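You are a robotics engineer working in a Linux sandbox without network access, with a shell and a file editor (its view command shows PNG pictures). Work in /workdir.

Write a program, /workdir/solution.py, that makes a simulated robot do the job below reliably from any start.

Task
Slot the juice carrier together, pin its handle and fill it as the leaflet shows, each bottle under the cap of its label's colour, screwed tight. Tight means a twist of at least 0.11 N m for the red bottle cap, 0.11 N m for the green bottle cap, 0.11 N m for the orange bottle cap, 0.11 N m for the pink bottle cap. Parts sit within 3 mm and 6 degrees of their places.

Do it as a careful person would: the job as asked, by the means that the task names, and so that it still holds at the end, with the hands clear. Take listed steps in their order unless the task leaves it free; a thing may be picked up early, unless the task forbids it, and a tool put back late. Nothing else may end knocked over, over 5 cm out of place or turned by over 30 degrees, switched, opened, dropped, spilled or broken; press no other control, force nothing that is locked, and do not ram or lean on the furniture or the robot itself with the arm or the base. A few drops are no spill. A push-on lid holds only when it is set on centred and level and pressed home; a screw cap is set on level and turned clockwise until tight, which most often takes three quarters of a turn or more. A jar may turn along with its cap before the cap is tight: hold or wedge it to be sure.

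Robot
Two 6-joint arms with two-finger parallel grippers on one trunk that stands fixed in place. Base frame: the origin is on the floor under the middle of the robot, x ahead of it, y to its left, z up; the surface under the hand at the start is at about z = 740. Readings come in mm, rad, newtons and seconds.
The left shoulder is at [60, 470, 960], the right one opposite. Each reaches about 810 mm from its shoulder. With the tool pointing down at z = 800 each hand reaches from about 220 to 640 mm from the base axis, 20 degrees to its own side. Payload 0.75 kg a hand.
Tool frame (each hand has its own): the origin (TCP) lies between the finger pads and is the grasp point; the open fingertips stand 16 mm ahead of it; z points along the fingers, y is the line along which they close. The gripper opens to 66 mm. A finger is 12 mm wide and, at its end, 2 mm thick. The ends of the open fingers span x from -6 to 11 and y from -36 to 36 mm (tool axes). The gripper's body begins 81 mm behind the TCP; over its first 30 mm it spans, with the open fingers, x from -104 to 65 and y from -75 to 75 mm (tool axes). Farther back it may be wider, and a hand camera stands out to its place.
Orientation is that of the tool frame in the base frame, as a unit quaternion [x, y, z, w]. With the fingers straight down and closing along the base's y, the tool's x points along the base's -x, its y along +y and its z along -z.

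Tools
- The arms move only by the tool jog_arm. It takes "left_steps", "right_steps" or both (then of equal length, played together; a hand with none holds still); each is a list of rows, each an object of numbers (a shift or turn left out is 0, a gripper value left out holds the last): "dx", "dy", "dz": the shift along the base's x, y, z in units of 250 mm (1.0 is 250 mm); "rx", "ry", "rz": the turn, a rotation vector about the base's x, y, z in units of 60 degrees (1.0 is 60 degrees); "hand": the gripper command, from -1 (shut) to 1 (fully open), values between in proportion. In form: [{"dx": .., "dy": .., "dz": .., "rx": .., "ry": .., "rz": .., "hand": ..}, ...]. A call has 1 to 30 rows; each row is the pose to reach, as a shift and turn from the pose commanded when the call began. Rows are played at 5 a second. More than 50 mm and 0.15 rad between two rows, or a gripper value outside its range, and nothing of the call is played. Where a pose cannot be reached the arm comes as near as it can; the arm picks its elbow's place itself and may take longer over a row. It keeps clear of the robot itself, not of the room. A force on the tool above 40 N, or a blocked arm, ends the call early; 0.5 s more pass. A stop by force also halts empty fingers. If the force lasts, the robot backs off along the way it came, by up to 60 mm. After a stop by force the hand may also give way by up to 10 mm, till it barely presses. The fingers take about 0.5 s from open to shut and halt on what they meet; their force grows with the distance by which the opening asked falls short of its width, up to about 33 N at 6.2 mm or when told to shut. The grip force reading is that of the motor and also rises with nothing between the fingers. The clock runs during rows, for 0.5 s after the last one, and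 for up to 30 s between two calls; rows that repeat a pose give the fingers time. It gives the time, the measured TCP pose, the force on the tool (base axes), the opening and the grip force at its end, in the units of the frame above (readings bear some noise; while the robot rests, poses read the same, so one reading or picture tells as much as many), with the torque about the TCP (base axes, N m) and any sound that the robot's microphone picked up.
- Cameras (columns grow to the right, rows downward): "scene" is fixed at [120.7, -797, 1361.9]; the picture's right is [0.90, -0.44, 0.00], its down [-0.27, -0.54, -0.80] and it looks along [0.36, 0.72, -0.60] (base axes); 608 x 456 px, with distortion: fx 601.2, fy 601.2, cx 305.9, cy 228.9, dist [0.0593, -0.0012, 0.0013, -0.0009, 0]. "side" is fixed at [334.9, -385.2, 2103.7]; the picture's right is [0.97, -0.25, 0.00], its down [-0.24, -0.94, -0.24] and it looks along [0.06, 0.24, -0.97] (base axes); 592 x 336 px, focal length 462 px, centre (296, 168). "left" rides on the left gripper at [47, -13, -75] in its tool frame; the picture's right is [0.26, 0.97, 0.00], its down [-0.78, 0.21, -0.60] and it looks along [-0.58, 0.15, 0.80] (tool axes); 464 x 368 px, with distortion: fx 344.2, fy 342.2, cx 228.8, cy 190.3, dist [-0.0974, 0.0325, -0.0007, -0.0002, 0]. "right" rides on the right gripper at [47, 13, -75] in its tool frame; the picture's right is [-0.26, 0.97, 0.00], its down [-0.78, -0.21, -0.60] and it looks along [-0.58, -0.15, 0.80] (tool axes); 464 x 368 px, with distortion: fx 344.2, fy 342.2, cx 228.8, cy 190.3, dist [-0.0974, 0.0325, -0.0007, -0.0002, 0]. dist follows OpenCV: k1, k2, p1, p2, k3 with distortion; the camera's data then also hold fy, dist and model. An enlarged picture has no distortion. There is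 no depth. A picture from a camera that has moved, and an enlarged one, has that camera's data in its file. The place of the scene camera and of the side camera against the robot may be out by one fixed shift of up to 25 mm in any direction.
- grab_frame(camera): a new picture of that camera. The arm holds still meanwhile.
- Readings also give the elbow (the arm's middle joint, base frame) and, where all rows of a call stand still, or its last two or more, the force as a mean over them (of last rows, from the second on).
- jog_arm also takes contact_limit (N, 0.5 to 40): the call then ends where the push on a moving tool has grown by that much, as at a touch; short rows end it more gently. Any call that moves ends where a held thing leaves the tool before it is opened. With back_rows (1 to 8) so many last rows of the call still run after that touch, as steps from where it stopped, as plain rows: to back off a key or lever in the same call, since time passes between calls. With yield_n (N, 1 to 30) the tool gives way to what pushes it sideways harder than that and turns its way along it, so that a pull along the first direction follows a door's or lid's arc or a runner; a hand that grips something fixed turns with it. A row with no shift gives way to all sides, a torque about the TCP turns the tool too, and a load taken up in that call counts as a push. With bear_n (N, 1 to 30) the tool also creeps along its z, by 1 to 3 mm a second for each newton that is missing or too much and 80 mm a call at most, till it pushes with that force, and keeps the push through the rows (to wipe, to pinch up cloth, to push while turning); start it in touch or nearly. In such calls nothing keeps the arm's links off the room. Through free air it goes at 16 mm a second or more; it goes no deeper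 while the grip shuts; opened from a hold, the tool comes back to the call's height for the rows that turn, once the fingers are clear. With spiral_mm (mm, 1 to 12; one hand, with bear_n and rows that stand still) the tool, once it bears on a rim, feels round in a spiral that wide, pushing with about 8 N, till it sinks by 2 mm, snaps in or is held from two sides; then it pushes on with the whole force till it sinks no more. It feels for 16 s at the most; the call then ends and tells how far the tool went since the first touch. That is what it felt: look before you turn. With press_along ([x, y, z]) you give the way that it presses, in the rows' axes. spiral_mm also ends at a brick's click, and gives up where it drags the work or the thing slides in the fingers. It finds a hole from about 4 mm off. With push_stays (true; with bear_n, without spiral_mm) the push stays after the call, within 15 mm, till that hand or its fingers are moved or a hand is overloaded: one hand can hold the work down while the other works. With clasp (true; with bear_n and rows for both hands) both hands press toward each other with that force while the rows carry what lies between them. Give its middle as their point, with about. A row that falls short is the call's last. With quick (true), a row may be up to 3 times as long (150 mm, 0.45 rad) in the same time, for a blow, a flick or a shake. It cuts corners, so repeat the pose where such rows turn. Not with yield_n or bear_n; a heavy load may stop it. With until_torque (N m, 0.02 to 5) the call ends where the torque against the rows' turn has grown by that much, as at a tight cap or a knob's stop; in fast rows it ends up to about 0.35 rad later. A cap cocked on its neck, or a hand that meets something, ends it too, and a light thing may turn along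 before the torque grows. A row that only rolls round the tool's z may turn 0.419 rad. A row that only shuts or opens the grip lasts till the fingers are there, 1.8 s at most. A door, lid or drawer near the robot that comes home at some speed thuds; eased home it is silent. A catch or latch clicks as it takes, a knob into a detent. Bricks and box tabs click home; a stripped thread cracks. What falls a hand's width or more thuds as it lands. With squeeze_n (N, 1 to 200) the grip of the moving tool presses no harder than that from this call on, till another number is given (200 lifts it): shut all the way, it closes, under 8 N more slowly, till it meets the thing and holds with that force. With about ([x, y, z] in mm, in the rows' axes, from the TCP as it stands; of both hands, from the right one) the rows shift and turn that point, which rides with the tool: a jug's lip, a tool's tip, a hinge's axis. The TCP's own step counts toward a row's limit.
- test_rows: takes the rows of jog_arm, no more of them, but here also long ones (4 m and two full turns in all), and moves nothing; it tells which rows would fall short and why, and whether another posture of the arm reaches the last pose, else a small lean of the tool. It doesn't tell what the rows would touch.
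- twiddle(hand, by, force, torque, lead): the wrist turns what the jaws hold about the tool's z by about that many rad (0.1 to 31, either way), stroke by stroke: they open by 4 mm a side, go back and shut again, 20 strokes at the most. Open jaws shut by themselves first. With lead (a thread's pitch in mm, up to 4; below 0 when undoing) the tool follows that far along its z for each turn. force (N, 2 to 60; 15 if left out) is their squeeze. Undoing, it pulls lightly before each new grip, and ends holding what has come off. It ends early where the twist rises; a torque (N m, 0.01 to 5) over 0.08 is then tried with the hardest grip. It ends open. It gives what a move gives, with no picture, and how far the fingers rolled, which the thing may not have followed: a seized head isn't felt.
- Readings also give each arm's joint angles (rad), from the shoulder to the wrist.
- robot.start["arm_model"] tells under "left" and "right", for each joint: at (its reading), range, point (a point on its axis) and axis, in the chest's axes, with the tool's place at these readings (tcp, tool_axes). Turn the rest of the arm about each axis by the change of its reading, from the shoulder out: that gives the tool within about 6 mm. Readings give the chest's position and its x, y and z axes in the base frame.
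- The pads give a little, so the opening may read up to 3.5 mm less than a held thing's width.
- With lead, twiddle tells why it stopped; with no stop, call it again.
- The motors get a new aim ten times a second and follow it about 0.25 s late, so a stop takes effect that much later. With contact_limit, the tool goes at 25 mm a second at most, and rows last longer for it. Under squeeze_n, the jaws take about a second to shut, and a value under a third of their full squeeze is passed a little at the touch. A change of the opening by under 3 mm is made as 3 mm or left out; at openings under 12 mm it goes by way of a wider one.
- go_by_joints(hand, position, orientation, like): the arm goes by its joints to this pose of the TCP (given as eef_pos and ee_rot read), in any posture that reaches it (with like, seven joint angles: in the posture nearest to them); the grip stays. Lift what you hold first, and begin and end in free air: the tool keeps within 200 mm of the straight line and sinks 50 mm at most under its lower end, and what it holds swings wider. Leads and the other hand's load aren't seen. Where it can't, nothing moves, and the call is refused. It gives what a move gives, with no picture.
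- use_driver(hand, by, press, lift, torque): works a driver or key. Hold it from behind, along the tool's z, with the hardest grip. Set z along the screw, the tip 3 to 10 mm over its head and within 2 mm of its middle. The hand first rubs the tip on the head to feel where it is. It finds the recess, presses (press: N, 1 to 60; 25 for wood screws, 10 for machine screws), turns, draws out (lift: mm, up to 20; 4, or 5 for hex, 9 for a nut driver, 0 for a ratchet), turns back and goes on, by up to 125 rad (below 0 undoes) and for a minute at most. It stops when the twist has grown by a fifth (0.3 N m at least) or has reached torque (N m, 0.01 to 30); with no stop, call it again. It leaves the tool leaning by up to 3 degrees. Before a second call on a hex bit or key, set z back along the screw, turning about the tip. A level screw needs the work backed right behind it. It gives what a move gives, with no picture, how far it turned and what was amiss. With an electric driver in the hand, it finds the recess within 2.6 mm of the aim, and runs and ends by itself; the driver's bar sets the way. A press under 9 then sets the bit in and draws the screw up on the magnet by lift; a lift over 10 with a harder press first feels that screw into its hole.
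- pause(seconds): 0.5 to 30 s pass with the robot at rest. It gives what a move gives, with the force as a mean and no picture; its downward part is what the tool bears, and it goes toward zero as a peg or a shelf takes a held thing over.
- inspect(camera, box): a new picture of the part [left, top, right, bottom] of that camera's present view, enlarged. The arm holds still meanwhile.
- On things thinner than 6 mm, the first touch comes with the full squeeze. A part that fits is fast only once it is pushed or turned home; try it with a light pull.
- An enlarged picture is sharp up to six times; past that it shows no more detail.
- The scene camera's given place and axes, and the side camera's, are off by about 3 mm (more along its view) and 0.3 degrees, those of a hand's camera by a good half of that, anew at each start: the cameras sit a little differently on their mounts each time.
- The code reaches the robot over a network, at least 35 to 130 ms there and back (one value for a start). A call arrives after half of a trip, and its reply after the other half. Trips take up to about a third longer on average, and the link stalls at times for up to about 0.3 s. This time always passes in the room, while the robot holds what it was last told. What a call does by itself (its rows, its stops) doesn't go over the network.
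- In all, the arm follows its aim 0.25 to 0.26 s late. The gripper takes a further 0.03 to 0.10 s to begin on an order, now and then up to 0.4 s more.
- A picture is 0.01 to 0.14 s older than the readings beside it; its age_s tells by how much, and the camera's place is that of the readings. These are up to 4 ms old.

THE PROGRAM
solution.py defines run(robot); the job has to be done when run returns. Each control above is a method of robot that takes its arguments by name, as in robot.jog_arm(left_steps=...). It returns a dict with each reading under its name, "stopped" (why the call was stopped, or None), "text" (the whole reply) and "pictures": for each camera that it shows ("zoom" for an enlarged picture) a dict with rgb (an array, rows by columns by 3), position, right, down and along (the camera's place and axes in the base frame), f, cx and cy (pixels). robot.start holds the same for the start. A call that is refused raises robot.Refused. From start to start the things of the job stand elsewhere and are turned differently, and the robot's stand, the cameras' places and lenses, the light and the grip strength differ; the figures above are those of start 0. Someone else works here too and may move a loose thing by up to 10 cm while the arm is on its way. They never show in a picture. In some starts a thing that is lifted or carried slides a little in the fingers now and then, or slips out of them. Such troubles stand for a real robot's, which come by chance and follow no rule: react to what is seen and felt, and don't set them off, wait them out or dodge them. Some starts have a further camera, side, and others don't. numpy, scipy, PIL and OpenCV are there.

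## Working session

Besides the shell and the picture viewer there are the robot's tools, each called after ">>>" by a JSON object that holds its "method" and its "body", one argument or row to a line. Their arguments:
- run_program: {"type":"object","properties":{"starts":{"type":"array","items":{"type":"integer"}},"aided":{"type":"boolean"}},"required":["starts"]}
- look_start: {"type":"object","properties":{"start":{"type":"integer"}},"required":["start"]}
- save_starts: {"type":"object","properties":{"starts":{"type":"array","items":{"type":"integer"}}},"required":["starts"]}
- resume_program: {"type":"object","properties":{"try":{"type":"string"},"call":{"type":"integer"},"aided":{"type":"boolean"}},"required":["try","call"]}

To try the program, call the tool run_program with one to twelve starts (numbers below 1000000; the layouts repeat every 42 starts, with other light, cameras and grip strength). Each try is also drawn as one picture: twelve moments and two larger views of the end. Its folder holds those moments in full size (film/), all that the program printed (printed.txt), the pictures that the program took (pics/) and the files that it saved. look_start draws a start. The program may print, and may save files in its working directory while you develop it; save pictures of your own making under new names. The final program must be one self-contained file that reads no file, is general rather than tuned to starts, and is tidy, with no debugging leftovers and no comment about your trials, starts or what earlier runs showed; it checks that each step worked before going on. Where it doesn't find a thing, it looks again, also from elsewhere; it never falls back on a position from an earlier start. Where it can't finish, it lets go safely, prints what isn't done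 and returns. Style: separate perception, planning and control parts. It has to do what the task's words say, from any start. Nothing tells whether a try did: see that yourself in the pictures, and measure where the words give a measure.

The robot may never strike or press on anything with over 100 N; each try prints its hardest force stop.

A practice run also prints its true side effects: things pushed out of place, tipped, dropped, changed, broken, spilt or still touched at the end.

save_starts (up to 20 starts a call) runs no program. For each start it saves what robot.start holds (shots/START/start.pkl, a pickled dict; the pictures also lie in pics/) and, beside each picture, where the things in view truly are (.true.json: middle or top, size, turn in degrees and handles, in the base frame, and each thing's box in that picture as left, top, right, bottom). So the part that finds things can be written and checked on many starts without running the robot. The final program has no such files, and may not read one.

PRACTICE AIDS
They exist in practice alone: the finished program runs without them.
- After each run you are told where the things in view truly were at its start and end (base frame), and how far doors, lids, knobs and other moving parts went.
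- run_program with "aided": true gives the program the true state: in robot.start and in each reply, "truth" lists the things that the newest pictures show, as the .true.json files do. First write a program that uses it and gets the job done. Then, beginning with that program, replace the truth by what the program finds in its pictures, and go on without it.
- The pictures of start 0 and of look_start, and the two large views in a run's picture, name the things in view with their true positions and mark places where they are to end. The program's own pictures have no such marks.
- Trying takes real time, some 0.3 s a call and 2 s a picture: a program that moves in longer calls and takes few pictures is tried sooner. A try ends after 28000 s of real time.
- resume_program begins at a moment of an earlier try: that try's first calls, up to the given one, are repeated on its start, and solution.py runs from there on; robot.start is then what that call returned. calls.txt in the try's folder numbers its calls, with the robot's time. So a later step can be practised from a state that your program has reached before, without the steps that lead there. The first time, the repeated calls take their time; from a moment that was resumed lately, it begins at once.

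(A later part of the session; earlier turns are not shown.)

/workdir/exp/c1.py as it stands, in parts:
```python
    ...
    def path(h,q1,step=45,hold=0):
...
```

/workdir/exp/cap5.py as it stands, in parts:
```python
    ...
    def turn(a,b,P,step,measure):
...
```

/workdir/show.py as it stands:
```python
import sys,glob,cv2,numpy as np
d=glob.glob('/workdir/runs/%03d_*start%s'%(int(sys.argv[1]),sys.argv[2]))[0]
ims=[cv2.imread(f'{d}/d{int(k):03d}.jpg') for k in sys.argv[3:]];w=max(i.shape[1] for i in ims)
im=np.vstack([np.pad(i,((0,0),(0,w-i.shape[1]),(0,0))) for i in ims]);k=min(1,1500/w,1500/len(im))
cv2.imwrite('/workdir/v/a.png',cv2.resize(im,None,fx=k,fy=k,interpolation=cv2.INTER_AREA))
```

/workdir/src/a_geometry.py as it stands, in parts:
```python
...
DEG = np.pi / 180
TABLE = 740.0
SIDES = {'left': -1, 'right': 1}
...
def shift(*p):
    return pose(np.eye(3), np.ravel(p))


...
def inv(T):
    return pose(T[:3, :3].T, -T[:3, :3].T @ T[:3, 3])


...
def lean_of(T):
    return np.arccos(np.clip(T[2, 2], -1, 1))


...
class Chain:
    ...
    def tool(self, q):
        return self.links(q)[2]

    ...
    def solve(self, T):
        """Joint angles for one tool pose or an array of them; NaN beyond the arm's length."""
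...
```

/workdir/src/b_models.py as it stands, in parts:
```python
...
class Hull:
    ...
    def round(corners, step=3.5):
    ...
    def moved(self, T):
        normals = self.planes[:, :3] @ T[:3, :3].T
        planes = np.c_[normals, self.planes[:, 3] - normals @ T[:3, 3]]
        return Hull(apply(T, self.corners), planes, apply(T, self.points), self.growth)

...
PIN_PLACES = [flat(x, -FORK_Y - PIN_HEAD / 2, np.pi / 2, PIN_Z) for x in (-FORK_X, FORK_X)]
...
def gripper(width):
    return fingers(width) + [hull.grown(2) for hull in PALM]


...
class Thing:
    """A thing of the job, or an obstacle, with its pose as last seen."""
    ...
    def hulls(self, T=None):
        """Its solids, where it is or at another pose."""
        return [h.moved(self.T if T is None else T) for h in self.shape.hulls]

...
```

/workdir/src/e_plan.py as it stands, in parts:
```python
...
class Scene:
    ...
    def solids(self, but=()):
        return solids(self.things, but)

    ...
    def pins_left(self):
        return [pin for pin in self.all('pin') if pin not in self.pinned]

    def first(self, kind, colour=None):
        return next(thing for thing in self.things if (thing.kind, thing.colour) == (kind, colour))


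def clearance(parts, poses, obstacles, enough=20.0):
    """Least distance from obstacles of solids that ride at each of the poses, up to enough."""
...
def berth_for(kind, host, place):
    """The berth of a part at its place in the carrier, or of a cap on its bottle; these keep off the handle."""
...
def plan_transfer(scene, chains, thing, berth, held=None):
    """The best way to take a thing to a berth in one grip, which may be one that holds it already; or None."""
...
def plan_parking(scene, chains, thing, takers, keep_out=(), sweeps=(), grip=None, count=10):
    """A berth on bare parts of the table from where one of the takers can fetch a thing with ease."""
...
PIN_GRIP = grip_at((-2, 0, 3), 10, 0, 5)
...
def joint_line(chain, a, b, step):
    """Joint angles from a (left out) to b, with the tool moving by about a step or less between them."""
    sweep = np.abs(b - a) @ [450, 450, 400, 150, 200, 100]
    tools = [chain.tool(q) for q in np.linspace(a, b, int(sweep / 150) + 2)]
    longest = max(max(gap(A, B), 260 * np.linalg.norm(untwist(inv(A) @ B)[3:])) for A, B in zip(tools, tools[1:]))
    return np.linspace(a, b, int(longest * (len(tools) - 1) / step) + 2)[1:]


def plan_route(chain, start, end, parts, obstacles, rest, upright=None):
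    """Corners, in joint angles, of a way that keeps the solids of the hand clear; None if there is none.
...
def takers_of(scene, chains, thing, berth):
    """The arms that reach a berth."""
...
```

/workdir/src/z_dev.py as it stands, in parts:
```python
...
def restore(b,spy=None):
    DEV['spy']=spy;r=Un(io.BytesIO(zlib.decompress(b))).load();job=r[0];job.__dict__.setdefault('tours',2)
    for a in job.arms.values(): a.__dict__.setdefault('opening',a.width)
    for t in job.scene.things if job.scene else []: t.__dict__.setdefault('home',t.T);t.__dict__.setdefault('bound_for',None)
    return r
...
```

View /workdir/runs/035_start20/film.png

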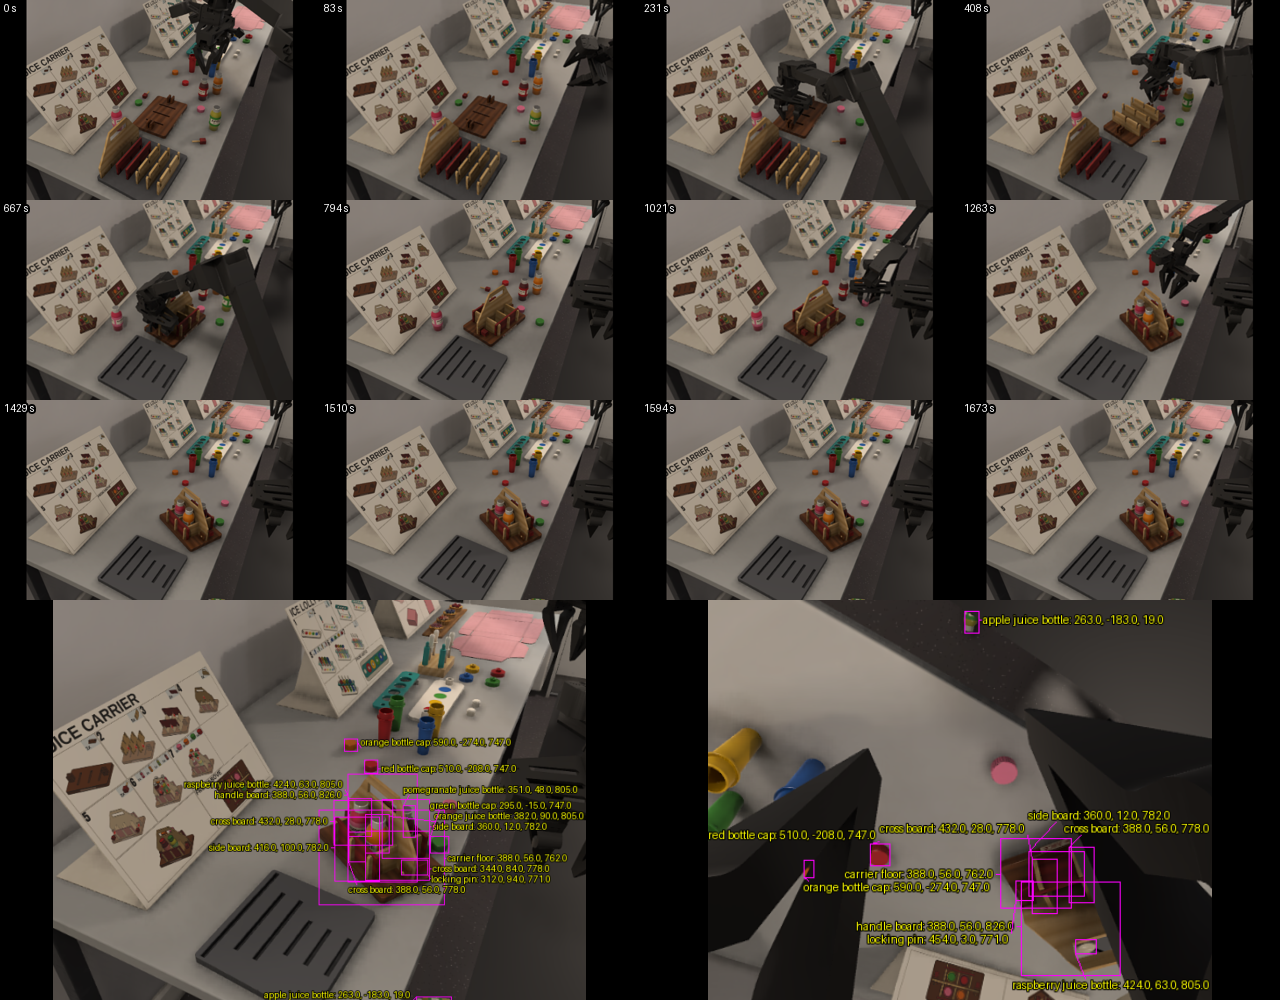

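```bash
cd /workdir && awk '/== step 10/,/== step 12/' runs/035_start20/log.txt | cut -c1-300 | head -60; sed -n 508,532p runs/035_start20/calls.txt | cut -c1-330; grep -h "!c" runs/0[2-3]*/log.txt | sed -E 's/!c[0-9]+//; s/[0-9.]+/N/g' | cut -c1-200 | sort | uniq -c | sort -rn | head -20
```

```text
== step 10 bringing the hole for pin 2 within reach call 483 t 707.4 real 791
site 3 [439.8  62.1] -105.60 from [439.8  62.1] -105.60
== step 11 pushing pin 2 home call 485 t 707.4 real 807
plan pin None
plan pin (right 8.64 50.00 63.00 0 [])
#42 c493 sight pin right+scene+side m0.97/246 [-1.1 0.3 -0.1 | 0.0 0.0 -1.7] sd [0.1 0.8 0.3] colour 1.00
close_in miss [-0.1  0.1  0.5]
width 45.70
#43 c506 load pin right+scene+side m0.94/198 [-0.6 0.1 0.7 | 0.9 0.6 -0.5] sd [0.2 0.4 0.1]
   adv 2.48 2.47 [-0.2 -0.5  0. ]
   adv 0 0.18 [-0.2  0.3  0. ]
plan pin (right 5.35 10.00 32 0 [green bottle])
plan green bottle (right 1.05 0.00 42 0 [])
#44 c516 sight green bottle right+scene m0.78/244 [-1.7 -1.9 0.5 | 0.1 0.0 -0.0] sd [0.2 0.2 0.7] colour 0.91
close_in miss [ 0.2 -0.5 -0.1]
width 22.30
   !c525 jog_arm stopped in row 12 (right hand): the held thing left the tool; the commanded pose is now the measured one ['heard: thud', 'stopped in row 12 (right hand): the held thing left the tool; the commanded pose is now the measured one']
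TROUBLE 0 Missing('the green bottle is not where it should be') 525 (follow) (send)
   !c526 jog_arm None ['heard: thud']
resumed 793.10 [-0.2 -0.1  0.4]
#45 c531 relocate floor scene+side+scene m0.00/0 [-0.9 -1.6 0.0 | 0.0 0.0 -0.1] sd [0. 0. 0.] sure 0.98
#46 c535 relocate green bottle scene+side+scene m0.00/0 [105.6 5.1 0.0 | -0.0 -0.0 -157.4] sd [0. 0. 0.] sure 0.44
plan pin (right 1.87 10.00 32 0 [])
#47 c541 sight pin right+scene m0.99/186 [1.1 0.8 -0.6 | -0.2 -0.0 -0.2] sd [0.4 0.1 0.7] colour 1.00
close_in miss [-0.9 -0.2 -5.1]
width 14.80
again 0.80 0.98 0.85 0.98 [0.6 0.4 0.8 | 0.1 -1.7 0.6]
#48 c555 load pin right+scene+side m0.80/76 [0.6 0.4 0.8 | 0.1 -0.5 0.5] sd [0.2 0.2 0.3] m0.98/1473 [0.8 1.2 0.7 | -0.0 0.1 -0.1] sd [0.1 0.1 0.2]
again 0.81 0.97 0.86 0.97 [0.0 0.1 0.2 | -0.0 0.3 0.0]
#49 c559 load pin right+scene+side m0.81/72 [0.0 0.0 0.2 | -0.0 0.3 -0.0] sd [0.2 0.2 0.3] m0.97/1455 [-0.1 0.1 0.6 | 0.0 0.1 0.0] sd [0.1 0.1 0.2]
   adv 15.24 16.33 [ 0.   0.  -0.5]
   adv 9.00 9.50 [0.2 0.6 0.3]
   adv 0 1.27 [-0.  -0.1  0.1]
again 0.93 0.86 0.93 0.96 [-0.3 0.3 0.4 | -0.2 0.1 -0.5]
#50 c567 load pin right+scene m0.93/55 [-1.1 0.4 1.3 | -0.1 0.3 -0.6] sd [0.3 0.2 0.4] m0.96/591 [0.6 1.0 0.9 | -0.1 0.2 0.9] sd [0.1 0.2 0.2]
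pin off [-4.6  1.3  0.9]
#51 c571 seat pin right m0.89/87 [-7.7 0.9 0.8 | -12.0 -0.7 -0.0] sd [0.2 0.1 0.3] m0.92/285 [0.1 0.1 1.2 | 0.2 0.2 -0.0] sd [0.1 0.3 0.2]
MISFIT pin [-20.7 0.6 0.8 | 7.0 -0.4 -0.1]
reach (1.73 right 0)
#52 c576 seat pin right+scene+side m0.74/186 [1.8 -0.2 0.5 | -10.8 1.3 -0.6] sd [0.1 0.1 0.2] m0.95/2025 [0.2 -1.3 1.0 | 0.0 0.1 -0.1] sd [0.1 0.1 0.1]
span 60.27
close_in miss [-0.6 -0.3  0.6]
squeezed 46.10
squeezed 42.10 3.70 [-1.5 -0.8  1.2]
#53 c594 seat pin right+side m0.90/124 [-3.3 -0.1 0.0 | 0.3 -0.7 -0.4] sd [0.1 0.1 0.2] m0.95/1652 [0.5 -1.2 0.4 | -0.1 0.0 -0.7] sd [0.1 0.1 0.1]
MISFIT pin [-1.1 0.1 -0.4 | 19.3 -0.7 0.2]
reach (1.66 right 0)
#54 c597 seat pin right m0.79/52 [1.6 0.3 0.5 | -5.2 -0.6 0.1] sd [0.2 0.2 0.3] m0.87/211 [-0.2 1.2 0.6 | -0.3 0.1 0.2] sd [0.1 0.3 0.3]
roll [-1.2 0.2 -0.4 | 14.0 -1.6 0.0]
close_in miss [ 0.6 -1.6  1.4]
width 14.90
#55 c611 seat pin right m0.93/68 [-1.4 -0.6 -0.6 | 5.0 -0.7 -0.3] sd [0.2 0.1 0.3] m0.90/166 [0.9 0.9 -1.1 | -0.0 -0.3 -0.5] sd [0.1 0.3 0.3]
MISFIT pin [-1.5 -0.2 0.1 | 5.3 -0.7 0.3]
reach (1.66 right 0)
#56 c614 seat pin right m0.91/69 [-0.1 -0.9 0.4 | -4.8 -0.3 -0.0] sd [0.2 0.1 0.3] m0.86/216 [0.2 -0.6 0.3 | -0.2 0.0 0.1] sd [0.1 0.3 0.2]
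roll [-1.2 -0.9 0.0 | 0.5 -1.2 0.1]
close_in miss [-0.3 -0.2  0.6]
width 14.90
#57 c626 seat pin right m0.77/53 [-0.8 0.5 -0.9 | -4.6 -0.8 -0.2] sd [0.2 0.2 0.3] m0.91/170 [-0.1 1.1 -1.4 | 0.0 -0.3 -0.2] sd [0.1 0.3 0.3]
MISFIT pin [-1.7 0.1 0.0 | -4.2 -0.7 -0.0]
508 761.2 s jog_arm
509 762.4 s jog_arm
510 764.7 s jog_arm
511 766.3 s jog_arm
512 767.8 s jog_arm
513 770.3 s jog_arm
514 774.6 s jog_arm
515 774.7 s grab_frame
516 774.9 s inspect
517 776.5 s jog_arm
518 777.8 s jog_arm
519 779.2 s jog_arm
520 780.5 s jog_arm
521 781.7 s jog_arm
522 783.1 s jog_arm
523 785.0 s jog_arm
524 786.4 s jog_arm
525 790.0 s jog_arm
526 792.2 s jog_arm
527 793.1 s go_by_joints
528 793.2 s grab_frame
529 793.4 s grab_frame
530 793.5 s inspect
531 793.7 s inspect
532 794.3 s grab_frame
     12     jog_arm stopped in row N (right hand): the force on the tool passed its limit at N N (the readings are from after the stop); the commanded pose is now the measured one ['stopped in row N (right ha
     11     jog_arm stopped in row N (right hand): the torque grew by the amount asked; the commanded pose is now the measured one ['stopped in row N (right hand): the torque grew by the amount asked; the com
      1     jog_arm stopped in row N (right hand): the held thing left the tool; the commanded pose is now the measured one ['heard: thud', 'stopped in row N (right hand): the held thing left the tool; the co
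      1     jog_arm stopped in row N (left hand): the held thing left the tool; the commanded pose is now the measured one ['stopped in row N (left hand): the held thing left the tool; the commanded pose is n
      1     jog_arm stopped in row N (left hand): the force on the tool passed its limit at N N (the readings are from after the stop); the commanded pose is now the measured one ['stopped in row N (left hand
      1     jog_arm None ['heard: thud']
```

```bash
cd /workdir && grep -A2 "sight .* bottle" runs/035_start20/log.txt | grep -E "width|sight" | cut -c1-120 | head -14; for s in 2 3 15 16 9; do grep -A2 "sight .* bottle" runs/035_start$s/log.txt | grep -E "width" | tr '\n' ' '; echo; done; grep -l "held thing left" runs/*/log.txt; grep -B12 -A8 "held thing left" $(grep -l "held thing left" runs/*/log.txt | head -1) | cut -c1-220; python show.py 035 20 44 45 46; cat src/d_find.py
```

```text
#2 c66 sight green bottle right+scene+side m0.78/314 [-1.7 1.6 0.3 | 0.1 0.1 0.0] sd [0.1 0.3 0.6] colour 0.79
width 23.20
#44 c516 sight green bottle right+scene m0.78/244 [-1.7 -1.9 0.5 | 0.1 0.0 -0.0] sd [0.2 0.2 0.7] colour 0.91
width 22.30
#66 c724 sight orange bottle left+scene m0.86/149 [2.0 -3.2 -0.2 | 0.2 -0.1 0.0] sd [0.5 0.7 0.4] colour 0.81
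width 23.00
#70 c772 sight pink bottle left+scene m0.73/193 [1.5 -0.8 -0.5 | 0.2 0.0 0.0] sd [0.5 0.3 0.7] colour 0.97
width 23.20
#75 c832 sight red bottle right+scene+side m0.84/328 [-1.5 0.4 0.3 | -0.0 0.1 0.0] sd [0.2 0.4 0.5] colour 0.88
width 23.00
#79 c881 sight green bottle right+scene+side m0.43/147 [0.8 4.6 0.3 | 0.1 -0.1 0.0] sd [0.5 0.3 0.7] colour 0.00
#88 c930 sight green bottle right+scene+side m0.40/142 [0.2 5.0 0.2 | 0.1 -0.0 0.0] sd [0.5 0.3 0.7] colour 0.00
#97 c979 sight green bottle right+scene+side m0.43/176 [1.5 4.0 -0.3 | 0.1 -0.2 0.0] sd [0.5 0.3 0.7] colour 0.22
#106 c1028 sight green bottle right+scene+side m0.40/160 [1.1 5.6 0.4 | 0.1 -0.1 0.0] sd [0.5 0.3 0.7] colour 0.00
width 22.40 width 22.40 width 23.10 width 23.10 width 23.50 width 23.50 width 22.40 
width 23.10 width 23.70 width 23.10 width 23.10 width 23.10 width 23.10 
width 23.20 width 23.20 width 23.40 width 23.20 
width 22.80 width 23.20 width 23.20 width 23.20 width 23.20 width 23.20 width 23.20 
width 22.30 width 23.20 width 23.60 width 23.00 width 23.00 
runs/030_start1/log.txt
runs/035_start20/log.txt
   adv 8.49 8.30 [-0.6  0.8  0. ]
   adv 5.49 6.48 [ 0.5 -1.   0. ]
   adv 2.49 3.73 [ 0.2 -0.9  0. ]
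   adv -0.51 0.60 [ 0.2 -1.2  0. ]
   adv -12 -6.57 [ 0.9 -1.7 -0. ]
#33 c433 seat cross left+scene m0.96/356 [-0.8 3.1 -2.6 | -0.0 0.5 -0.1] sd [0.2 0.2 0.2] m0.95/632 [-3.2 0.4 -1.8 | -0.1 -0.2 -0.2] sd [0.1 0.1 0.2]
MISFIT cross [-0.8 -0.0 1.4 | 0.2 -0.3 0.2]
== step 4 slotting in board 3 (cross) call 433 t 638.9 real 527
plan cross (left 0.63 0.00 22 0.00 [])
#34 c440 sight cross left+scene+side m0.93/360 [-7.1 -2.1 -0.7 | 0.0 0.2 -0.4] sd [0.4 0.2 0.6] colour 1
close_in miss [ 0.1 -0.3 -0.1]
width 4.90
   !c450 jog_arm stopped in row 4 (left hand): the held thing left the tool; the commanded pose is now the measured one ['stopped in row 4 (left hand): the held thing left the tool; the commanded pose is now the measured
TROUBLE 0 Missing('the cross is not where it should be') 450 (follow) (send)
resumed 664.90 [ 0.8 -0.8  0. ]
#35 c456 relocate floor scene+side+scene m0.00/0 [1.3 -1.3 0.0 | 0.0 0.0 0.2] sd [0. 0. 0.] sure 0.96
#36 c460 relocate cross scene+side+scene m0.00/0 [-21.7 1.1 0.0 | 0.0 0.0 -3.7] sd [0. 0. 0.] sure 0.80
plan cross (left 0.67 0.00 22 0.00 [])
#37 c467 sight cross left+scene+side m0.63/387 [-3.2 -1.2 -0.3 | -0.2 0.3 4.1] sd [0.4 0.2 0.5] colour 1
#38 c472 relocate cross scene+side+scene m0.00/0 [0.2 0.4 0.0 | 0.0 0.0 0.2] sd [0. 0. 0.] sure 0.82
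plan cross (left 0.68 0.00 22 0.00 [])
from c_vision import *
# ======================================================================== perception: finding things

WORK_AREA = ((170, 820), (-600, 420))
# The least share of its edges that a thing has to show.
MATCH = {'floor': .72, 'cross': .65, 'side': .65, 'handle': .65, 'pin': .55, 'bottle': .5, 'cap': .5}


def grid(xs, ys, step, yaws=(0,)):
    """Places (x, y, yaw) all over a rectangle."""
    axes = [np.arange(low, high + .01, step) for low, high in (xs, ys)]
    return np.stack(np.meshgrid(*axes, yaws, indexing='ij'), -1).reshape(-1, 3)


def around(T, reach):
    return [(centre - reach, centre + reach) for centre in T[:2, 3]]


def mirrored(*points):
    return [(x * s, y * t, z) for x, y, z in points for s in (1, -1) for t in (1, -1)]


def both_sides(*points):
    return [(x, y * s, z) for x, y, z in points for s in (1, -1)]


def template(kind, colour=None):
    """Patches of (colour, weight, points) that tell a thing; round things face the camera with their x."""
    return {
        'floor': [('brown', 1, [(26, 0, DECK)] + mirrored((88, 54, DECK), (26, 54, DECK), (66, 25, DECK))),
                  ('brown', -1, mirrored((118, 30, DECK), (70, 86, DECK), (20, 86, DECK)))],
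        'rack': [('red', .6, [(0, 34, 45)] + [(x, y, 52) for x in (-50, 0, 50) for y in (17, 51)]),
                 ('wood', .2, [(x, y, 60) for x in (-26, 26) for y in (-85, -51, -17)]),
                 ('wood', .2, [(x, 85, z) for x, z in ((-50, 80), (50, 80), (0, 90), (0, 135))]),
                 ('red', -.5, [(x, y, 50) for x in (-85, 85) for y in (17, 51)])],
        'bottle': [(colour, 1, [(16, 0, 72), (19, 0, 63), (19, 0, 10)] + both_sides((10, 11, 72), (13, 13, 62))),
                   (colour, -.5, both_sides((0, 28, 30), (0, 28, 65)) + [(32, 0, 0)]),
                   ('vivid', -.7, [(0, 0, BOTTLE_TOP), (13, 0, 89)])],
        'cap': [(colour, 1, [(0, 0, CAP_TOP)] + mirrored((8, 8, CAP_TOP)) + [(15, 0, 6)]),
                (colour, -1.3, both_sides((0, 23, 8), (18, 18, 0), (-17, 17, CAP_TOP)) + [(-24, 0, CAP_TOP)])],
        'pin': [('red', 1, [(0, 0, 8)] + mirrored((3, 3, 10))),
                ('red', -1.3, both_sides((0, 18, 8), (14, 14, 0), (-14, 14, 16)) + [(-20, 0, 16)])],
        'shaft': [('wood', 1, [(x, 0, 8) for x in (24, 16, 20, 28, 32, 35)]),
                  ('wood', -1, both_sides((20, 8, 8), (30, 8, 8)))],
        'stranger': [('vivid', 1, [(0, 0, z) for z in (50, 10, 30, 70, 85)]),
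                     ('vivid', -.3, both_sides((0, 32, 30), (0, 34, 70)))],
    }[kind]


def patch_points(places, points, eye=None):
    """Points of a patch at each of many places; given an eye, the patch faces it."""
    x, y, yaw = places.T[:, :, None]
    if eye is not None:
        yaw = np.arctan2(eye[1] - y, eye[0] - x)
    u, v, z = np.array(points, float).T
    return np.stack(np.broadcast_arrays(x + u * np.cos(yaw) - v * np.sin(yaw),
                                        y + u * np.sin(yaw) + v * np.cos(yaw), TABLE + z), -1)


def votes(views, places, patches, others=(), facing=False, sceptic=.7):
    """How well the colours at each place bear a template out, over the views that show the place."""
    def colours(view, rows, colour, points):
        points = patch_points(places[rows], points, view.T[:3, 3] if facing else None)
        return sample(view.colour(colour), view.pixels(points)).mean(1)

    everywhere, (colour, _, points) = np.arange(len(places)), patches[0]
    hints = sum(colours(view, everywhere, colour, points[:1]) for view in views)
    rows = np.flatnonzero(hints > min(1.2, .2 * len(views)))
    total, count = np.zeros(len(places)), np.full(len(places), sceptic)
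    for view in views:
        first = patch_points(places[rows], points[:1], view.T[:3, 3] if facing else None)[:, 0]
        seen = rows[view.sees(first, others)]
        total[seen] += sum(weight * colours(view, seen, name, patch) for name, weight, patch in patches)
        count[seen] += 1
    return total / count


def peaks(places, scores, least, apart, most):
    """The best places that lie apart from each other, with their scores."""
    found, scores = [], scores.copy()
    while len(found) < most and len(scores) and scores.max() > least:
        best = scores.argmax()
        found.append((places[best], scores[best]))
        scores[np.linalg.norm(places[:, :2] - places[best, :2], axis=1) < apart] = -1
    return found


def solids(things, but=()):
    return [hull for thing in things if thing not in but for hull in thing.hulls()]


def levelled(thing, T):
    """The pose of a thing that stands upright on what it stood on before."""
    return flat(*T[:2, 3], yaw_of(T), thing.T[2, 3])


def resting(thing, T):
    """The pose of a thing that was seen at rest; only a board can rest askew."""
    return T if thing.kind in BOARDS else levelled(thing, T)


def refine(views, thing, others, reach=4.0):
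    """Fits a thing that stands on the table to the edges near it; returns how well it matches."""
    turns = 0 if thing.kind in ROUND else reach * 1.5
    fit = Fit(thing.shape, thing.T, spread([reach, reach, .5], [0, 0, turns]))
    align(views, [fit], others, reach)
    thing.T = levelled(thing, fit.T)
    return fit.match


def best_fitting(views, candidates, others, least):
    """Refines each candidate and gives the one that matches best, or None."""
    matches = [refine(views, thing, others) for thing in candidates]
    return candidates[np.argmax(matches)] if matches and max(matches) > least else None


def nearest_views(views, point, others, count=8):
    """The views that show a point, the sharpest first."""
    return sorted((v for v in views if v.sees(point[None], others)[0]), key=lambda v: -v.scale(point))[:count]


def find_floor(views, area=WORK_AREA, yaws=np.arange(12) * 15 * DEG):
    """Rough pose of the floor by its colour, up to half a turn, or None."""
    places = grid(*area, 10, yaws)
    found = peaks(places, votes(views, places, template('floor'), sceptic=.2), .25, 100, 1)
    return flat(*found[0][0]) if found else None


def fit_floor(view, T):
    """The bare floor, near a pose, as one picture shows it to a camera that may be well out; or None."""
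    shape, fits = SHAPES['floor'], []
    view.doubt = spread(0, 0)
    for rough in (False, True):
        if rough:
            T = find_floor([view], around(T, 110), yaw_of(T) + steps(.25, .08))
            if T is None:
                break
            T = seek([view], shape, T, [steps(24, 4), steps(24, 4), 0, 0, 0, steps(.16, .04)])
        near = T
        for lean in (0, steps(.08, .04)):
            near = seek([view], shape, near, [steps(7.5, 1.5), steps(7.5, 1.5), steps(4, 4), 0, 0, steps(.03, .015)])
            near = seek([view], shape, near, [steps(4.5, 1.5), steps(4.5, 1.5), steps(8, 4), lean, lean, 0])
            fits.append(Fit(shape, near, spread(10, 3)))
            align([view], fits[-1:], reach=4)
            if fits[-1].match > .92:
                return fits[-1]
    return max((fit for fit in fits if fit.match > .6), key=lambda fit: fit.match, default=None)


def label_side(views, T, others):
    """Positive where the floor's bright label is on its -y face, negative where it is on the other."""
    total, count = 0.0, 1.0
    middle = [(x, -68.3, z) for x in np.arange(-24, 37, 4) for z in (5.5, 8, 10.5)]
    ends = [(x * s, -68.3, z) for x in (52, 62, 72, 82) for s in (-1, 1) for z in (5.5, 8, 10.5)]
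    for way, face in ((1, T), (-1, T @ spin(Z * np.pi))):
        for view in views:
            centre = apply(face, middle).mean(0)
            height = -face[:3, 1] @ unit(view.T[:3, 3] - centre) * view.scale(centre) * DECK
            patches = [p[view.sees(p, others)] for p in (apply(face, middle), apply(face, ends))]
            if height > 4 and min(map(len, patches)) > 10:
                label, wood = (np.median(sample(view.image[..., 1], view.pixels(p))) for p in patches)
                weight = min(height / 10, 1)
                total, count = total + weight * way * np.clip((label - wood) / .2 - 1, -1, 1), count + weight
    return total / count


def find_rack(views, others):
    """The rack and its boards in their order, or None."""
    loaded = SHAPES['rack']
    for kind, place in RACK_PLACES:
        loaded = loaded.plus(SHAPES[kind], place)
    places = grid(*WORK_AREA, 12, np.arange(24) * 15 * DEG)
    candidates = []
    for place, _ in peaks(places, votes(views, places, template('rack'), others), .25, 40, 3):
        views = nearest_views(views, np.r_[place[:2], TABLE + 60], others)
        T = seek(views, loaded, flat(*place), [steps(20, 4), steps(20, 4), 0, 0, 0, steps(.2, .04)], others)
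        candidates.append(Thing('rack', T, shape=loaded))
    rack = best_fitting(views, candidates, others, .7)
    return rack and [Thing('rack', rack.T)] + [Thing(kind, rack.T @ place) for kind, place in RACK_PLACES]


def find_leaflet(views, others):
    shape, candidates = SHAPES['leaflet'], []
    for y in (-200, -60, 80, 220):
        T = seek(views, shape, flat(690, y), [steps(150, 10), steps(80, 10), 0, 0, 0, steps(.15, .05)], others)
        T = seek(views, shape, T, [steps(12, 3), steps(12, 3), 0, 0, 0, steps(.04, .02)], others)
        candidates.append(Thing('leaflet', T))
    return best_fitting(views, candidates, others, .6)


def find_table(views, things):
    """The x of the table's front edge and the y of its left edge; where unseen, as far as things stand."""
    corners = np.vstack([apply(thing.T, thing.shape.corners) for thing in things if thing.kind != 'leaflet'])
    (front, _, _), (_, left, _), (x, y, _) = corners.min(0), corners.max(0), np.median(corners, 0)
    edges, others = [], solids(things)
    for axis, places in enumerate([grid((front - 200, front), (y, y), 4),
                                   grid((x, x), (left, left + 200), 4, [-np.pi / 2])]):
        bands = [patch_points(places, [(u, v, 0) for v in np.arange(-200, 201, 40)]) for u in (10, -10)]
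        total, count = 0, 1.0
        for view in views:
            seen = np.all([view.sees(band.reshape(-1, 3), others).reshape(band.shape[:2]) for band in bands], 0)
            inner, outer = (sample(view.colour('plain'), view.pixels(band)) for band in bands)
            total, count = total + (seen * (inner - outer)).sum(1), count + seen.sum(1)
        score = np.convolve(total / count, np.ones(5) / 5, 'same')
        edges.append(places[score.argmax(), axis] if score.max() > .25 else (front, left)[axis])
    return edges


def find_pin(views, place, others):
    """The pin whose head lies at a place, turned the way that its shaft shows."""
    places = np.c_[np.tile(place[:2], (72, 1)), np.arange(72) * 5 * DEG]
    shaft = votes(views, places, template('shaft'), others)
    candidates = []
    for yaw in places[shaft.argmax(), 2] + np.arange(4) * np.pi / 2:
        T = flat(*place[:2], yaw, TABLE + 8)
        T = seek(views, SHAPES['pin'], T, [steps(4.5, 1.5), steps(4.5, 1.5), 0, 0, 0, steps(.3, .05)], others)
        candidates.append(Thing('pin', T))
    return best_fitting(views, candidates, others, 0)


def find_loose(views, kind, colour, others, area=WORK_AREA):
    """The likeliest bottle, cap or pin that stands on the table within an area, and how sure it is."""
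    places = grid(*area, 4)
    scores = votes(views, places, template(kind, colour), others, True)
    likely = np.flatnonzero(scores > .25)
    for hull in others:
        scores[likely[hull.distance(np.c_[places[likely, :2], np.full(len(likely), TABLE + 8)]) < 7]] = 0
    best = None, 0.0
    for place, score in peaks(places, scores, .25, 25, 3):
        near = nearest_views(views, np.r_[place[:2], TABLE + (70 if kind == 'bottle' else 12)], others, 6)
        thing = find_pin(near, place, others) if kind == 'pin' else Thing(kind, flat(*place), colour)
        sure = score * refine(near, thing, others) if thing and near else 0
        if sure > best[1]:
            best = thing, sure
    return best


def colour_at(views, thing, T, others, sceptic=.01):
    """How well the colours at a place bear a loose thing out."""
    return votes(views, np.r_[T[:2, 3], 0][None], template(thing.kind, thing.colour), others, True, sceptic)[0]


def find_askew(views, board, others):
    """Fits a board that has fallen back into the rack and stands higher at one end, or leans."""
    T = seek(views, board.shape, board.T, [steps(36, 4), steps(4, 4), steps(6, 3) + 4, steps(.2, .1), steps(.24, .06), 0],
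             others)
    T = seek(views, board.shape, T, [steps(4, 2), steps(2, 2), steps(4, 2), steps(.08, .04), steps(.04, .02),
                                     steps(.03, .03)], others)
    fit = Fit(board.shape, T, spread(2.5, 2))
    align(views, [fit], others, 3)
    return fit


def locate(views, thing, others, reaches=(4.5, 16)):
    """Fits a thing near where it was last seen, seeking farther only while it matches badly."""
    leans = 1.2 if thing.kind in BOARDS or thing.kind in ROUND and not thing.loose else .3
    doubt = spread([3, 3, 1.2], [leans, leans if thing.kind in ROUND else .3, 0 if thing.kind in ROUND else 2])
    best = None
    for reach in reaches:
        T = thing.T
        for span in [span for span in (reach, 16, 4.5) if span <= reach][reach in (16, 4.5):]:
            step, turn = max(span / 14, min(span / 3, 3)), 0 if thing.kind in ROUND else min(span / 100, .7)
            turns = steps(turn, step / 90) if reach > 5 else 0
            T = seek(views, thing.shape, T, [steps(span, step), steps(span, step), 0, 0, 0, turns], others)
        fit = Fit(thing.shape, T, doubt)
        align(views, [fit], others, 3)
        if best is None or fit.match > best.match + .04:
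            best = fit
        if best.match > MATCH[thing.kind] + (.2 if thing.kind in BOARDS else .15):
            return best
    return max(best, find_askew(views, thing, others), key=lambda fit: fit.match) if thing.kind in BOARDS else best


def find_strangers(views, things):
    """Other upright things, which only have to be kept clear of."""
    places, others = grid(*WORK_AREA, 6), solids(things)
    points = np.c_[places[:, :2], np.full(len(places), TABLE + 12)]
    places = places[np.min([hull.distance(points) for hull in others], 0) > 30]
    scores = votes(views, places, template('stranger'), others, facing=True, sceptic=1.2)
    return [Thing('stranger', flat(*place)) for place, _ in peaks(places, scores, .62, 55, 8)]
```

View /workdir/v/a.png

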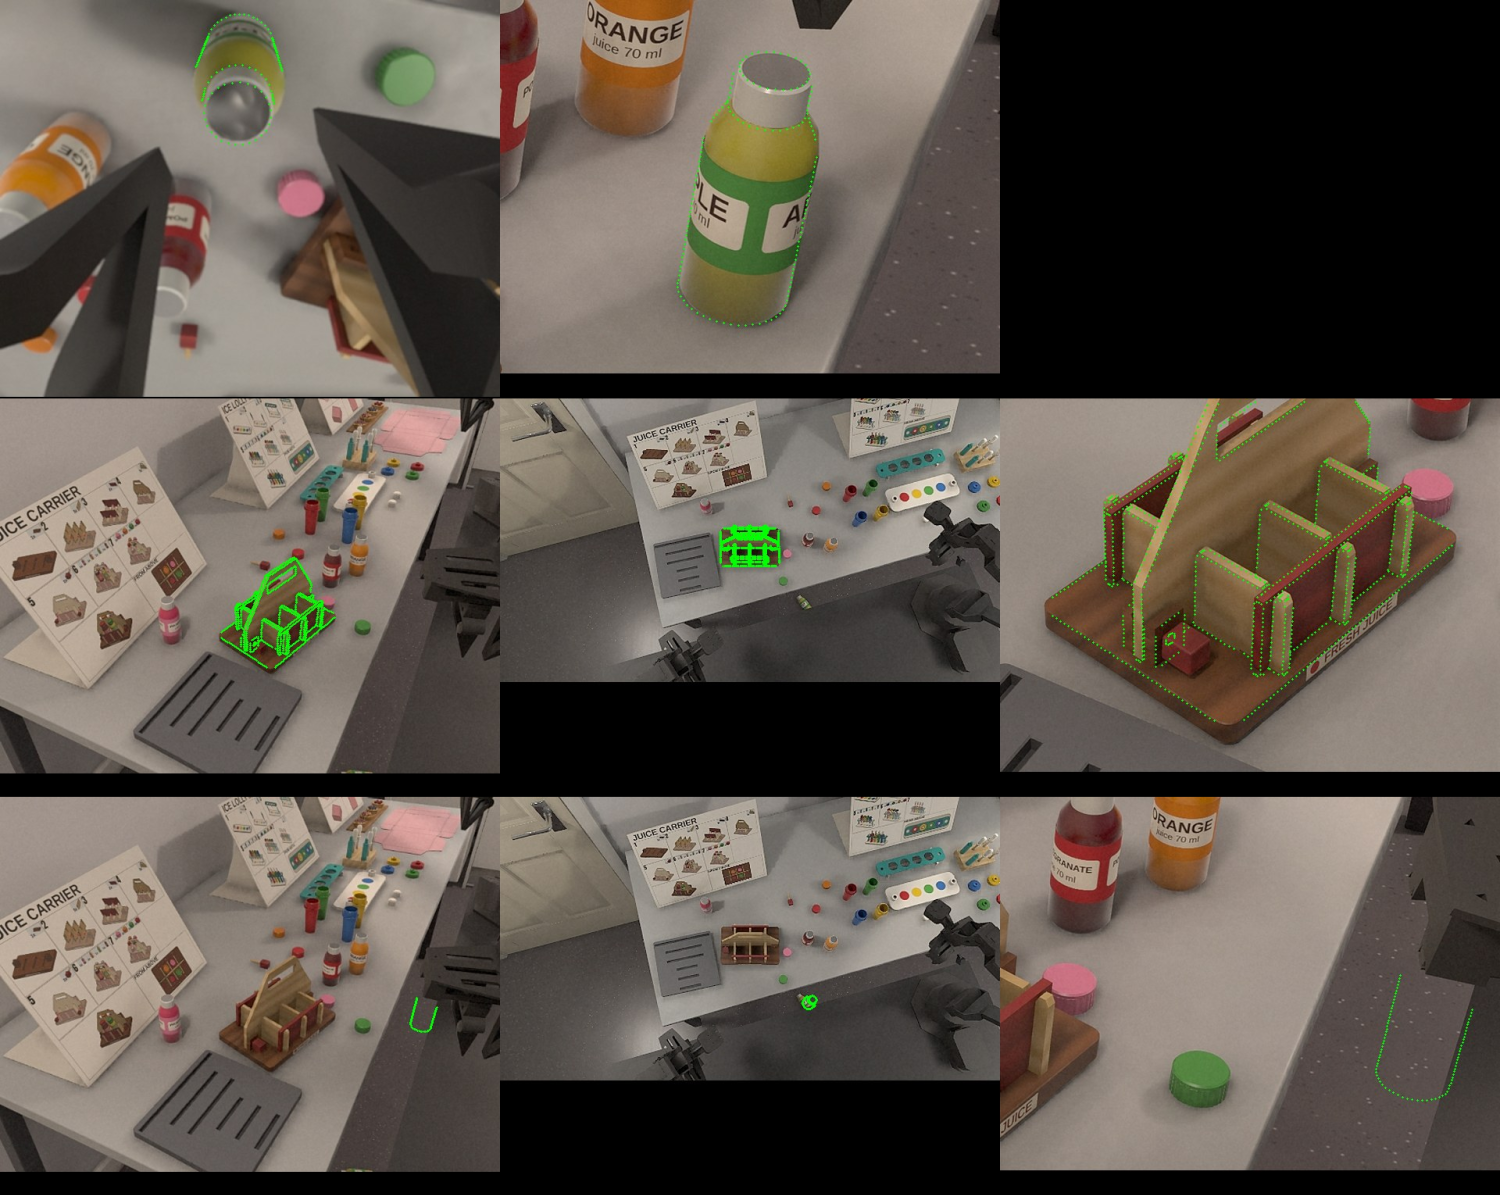

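```bash
cd /workdir && cat > t28.py <<'E'
import sys;sys.path[:0]=['/workdir/src']
import z_dev
from z_dev import *
job,*_=restore(open('runs/035_start20/ck11.bin','rb').read());sc=job.scene;ch=job.chains
print('front',sc.front,[(t,t.T[:2,3].round()) for t in sc.things])
pin=sc.pins_left()[0];berth=berth_for('pin',sc.carrier.T,PIN_PLACES[1])
keep=Thing('carrier',sc.carrier.T).hulls()
b=plan_parking(sc,ch,pin,takers_of(sc,ch,pin,berth),keep,(),PIN_GRIP);p=plan_transfer(sc,ch,pin,b);pin.T=p.goal@p.turn;print('pin to',pin.T[:2,3])
p=plan_transfer(sc,ch,pin,berth);g=sc.first('bottle','green')
b=plan_parking(sc,ch,g,tuple(SIDES),keep,p.sweeps);p=plan_transfer(sc,ch,g,b);print(p.side,p.cost,'from',g.T[:2,3],'to',p.goal[:2,3])
c=ch[p.side];q0=c.solve(shift(Z*25)@g.T@p.likeness@p.grip);q1=c.solve(shift(Z*35)@p.goal@p.turn@p.grip)
parts=gripper(23)+[h.moved(inv(p.grip)) for h in g.shape.hulls]
cs=plan_route(c,q0,q1,parts,sc.solids([g]),job.arms[p.side].rest)
line=[q0]
for q in cs: line+=list(joint_line(c,line[-1],q,28))
for k,q in enumerate(line):
    T=c.tool(q)@inv(p.grip);print(k,(T[:3,3]-Z*TABLE).round(),'lean %.0f'%(lean_of(T)/DEG),'room %.0f'%clearance(parts,c.tool(q),sc.solids([g]),60))
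E
python t28.py
```

```text
front 250.3165673325625 [(floor, array([440.,  62.])), (rack, array([440., 292.])), (leaflet, array([676., 137.])), (orange bottle, array([ 361., -203.])), (pink bottle, array([615., 175.])), (red bottle, array([ 400., -135.])), (green bottle, array([ 291., -110.])), (orange cap, array([ 587., -273.])), (pink cap, array([380., -56.])), (red cap, array([ 507., -206.])), (green cap, array([292., -15.])), (pin, array([622., -36.])), (pin, array([440., 149.])), (stranger, array([ 518., -318.])), (stranger, array([ 416., -396.])), (stranger, array([ 410., -330.])), (stranger, array([ 518., -414.])), (stand, array([0., 0.]))]
pin to [ 556.3 -124.7]
right 1.0470487785000209 from [ 290.8 -109.6] to [ 290.3 -292.7]
0 [ 291. -110.   25.] lean 0 room 60
1 [ 291. -109.   42.] lean 0 room 60
2 [ 291. -110.   60.] lean 0 room 60
3 [ 291. -109.   77.] lean 0 room 60
4 [ 291. -110.   95.] lean 0 room 60
5 [ 298. -136.  100.] lean 0 room 60
6 [ 302. -163.  103.] lean 0 room 37
7 [ 304. -190.  106.] lean 0 room 27
8 [ 304. -217.  107.] lean 0 room 27
9 [ 301. -243.  108.] lean 0 room 39
10 [ 297. -268.  107.] lean 0 room 60
11 [ 290. -293.  105.] lean 0 room 60
12 [ 291. -292.   87.] lean 0 room 60
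13 [ 290. -293.   70.] lean 0 room 60
14 [ 291. -292.   52.] lean 0 room 60
15 [ 290. -293.   35.] lean 0 room 60
```

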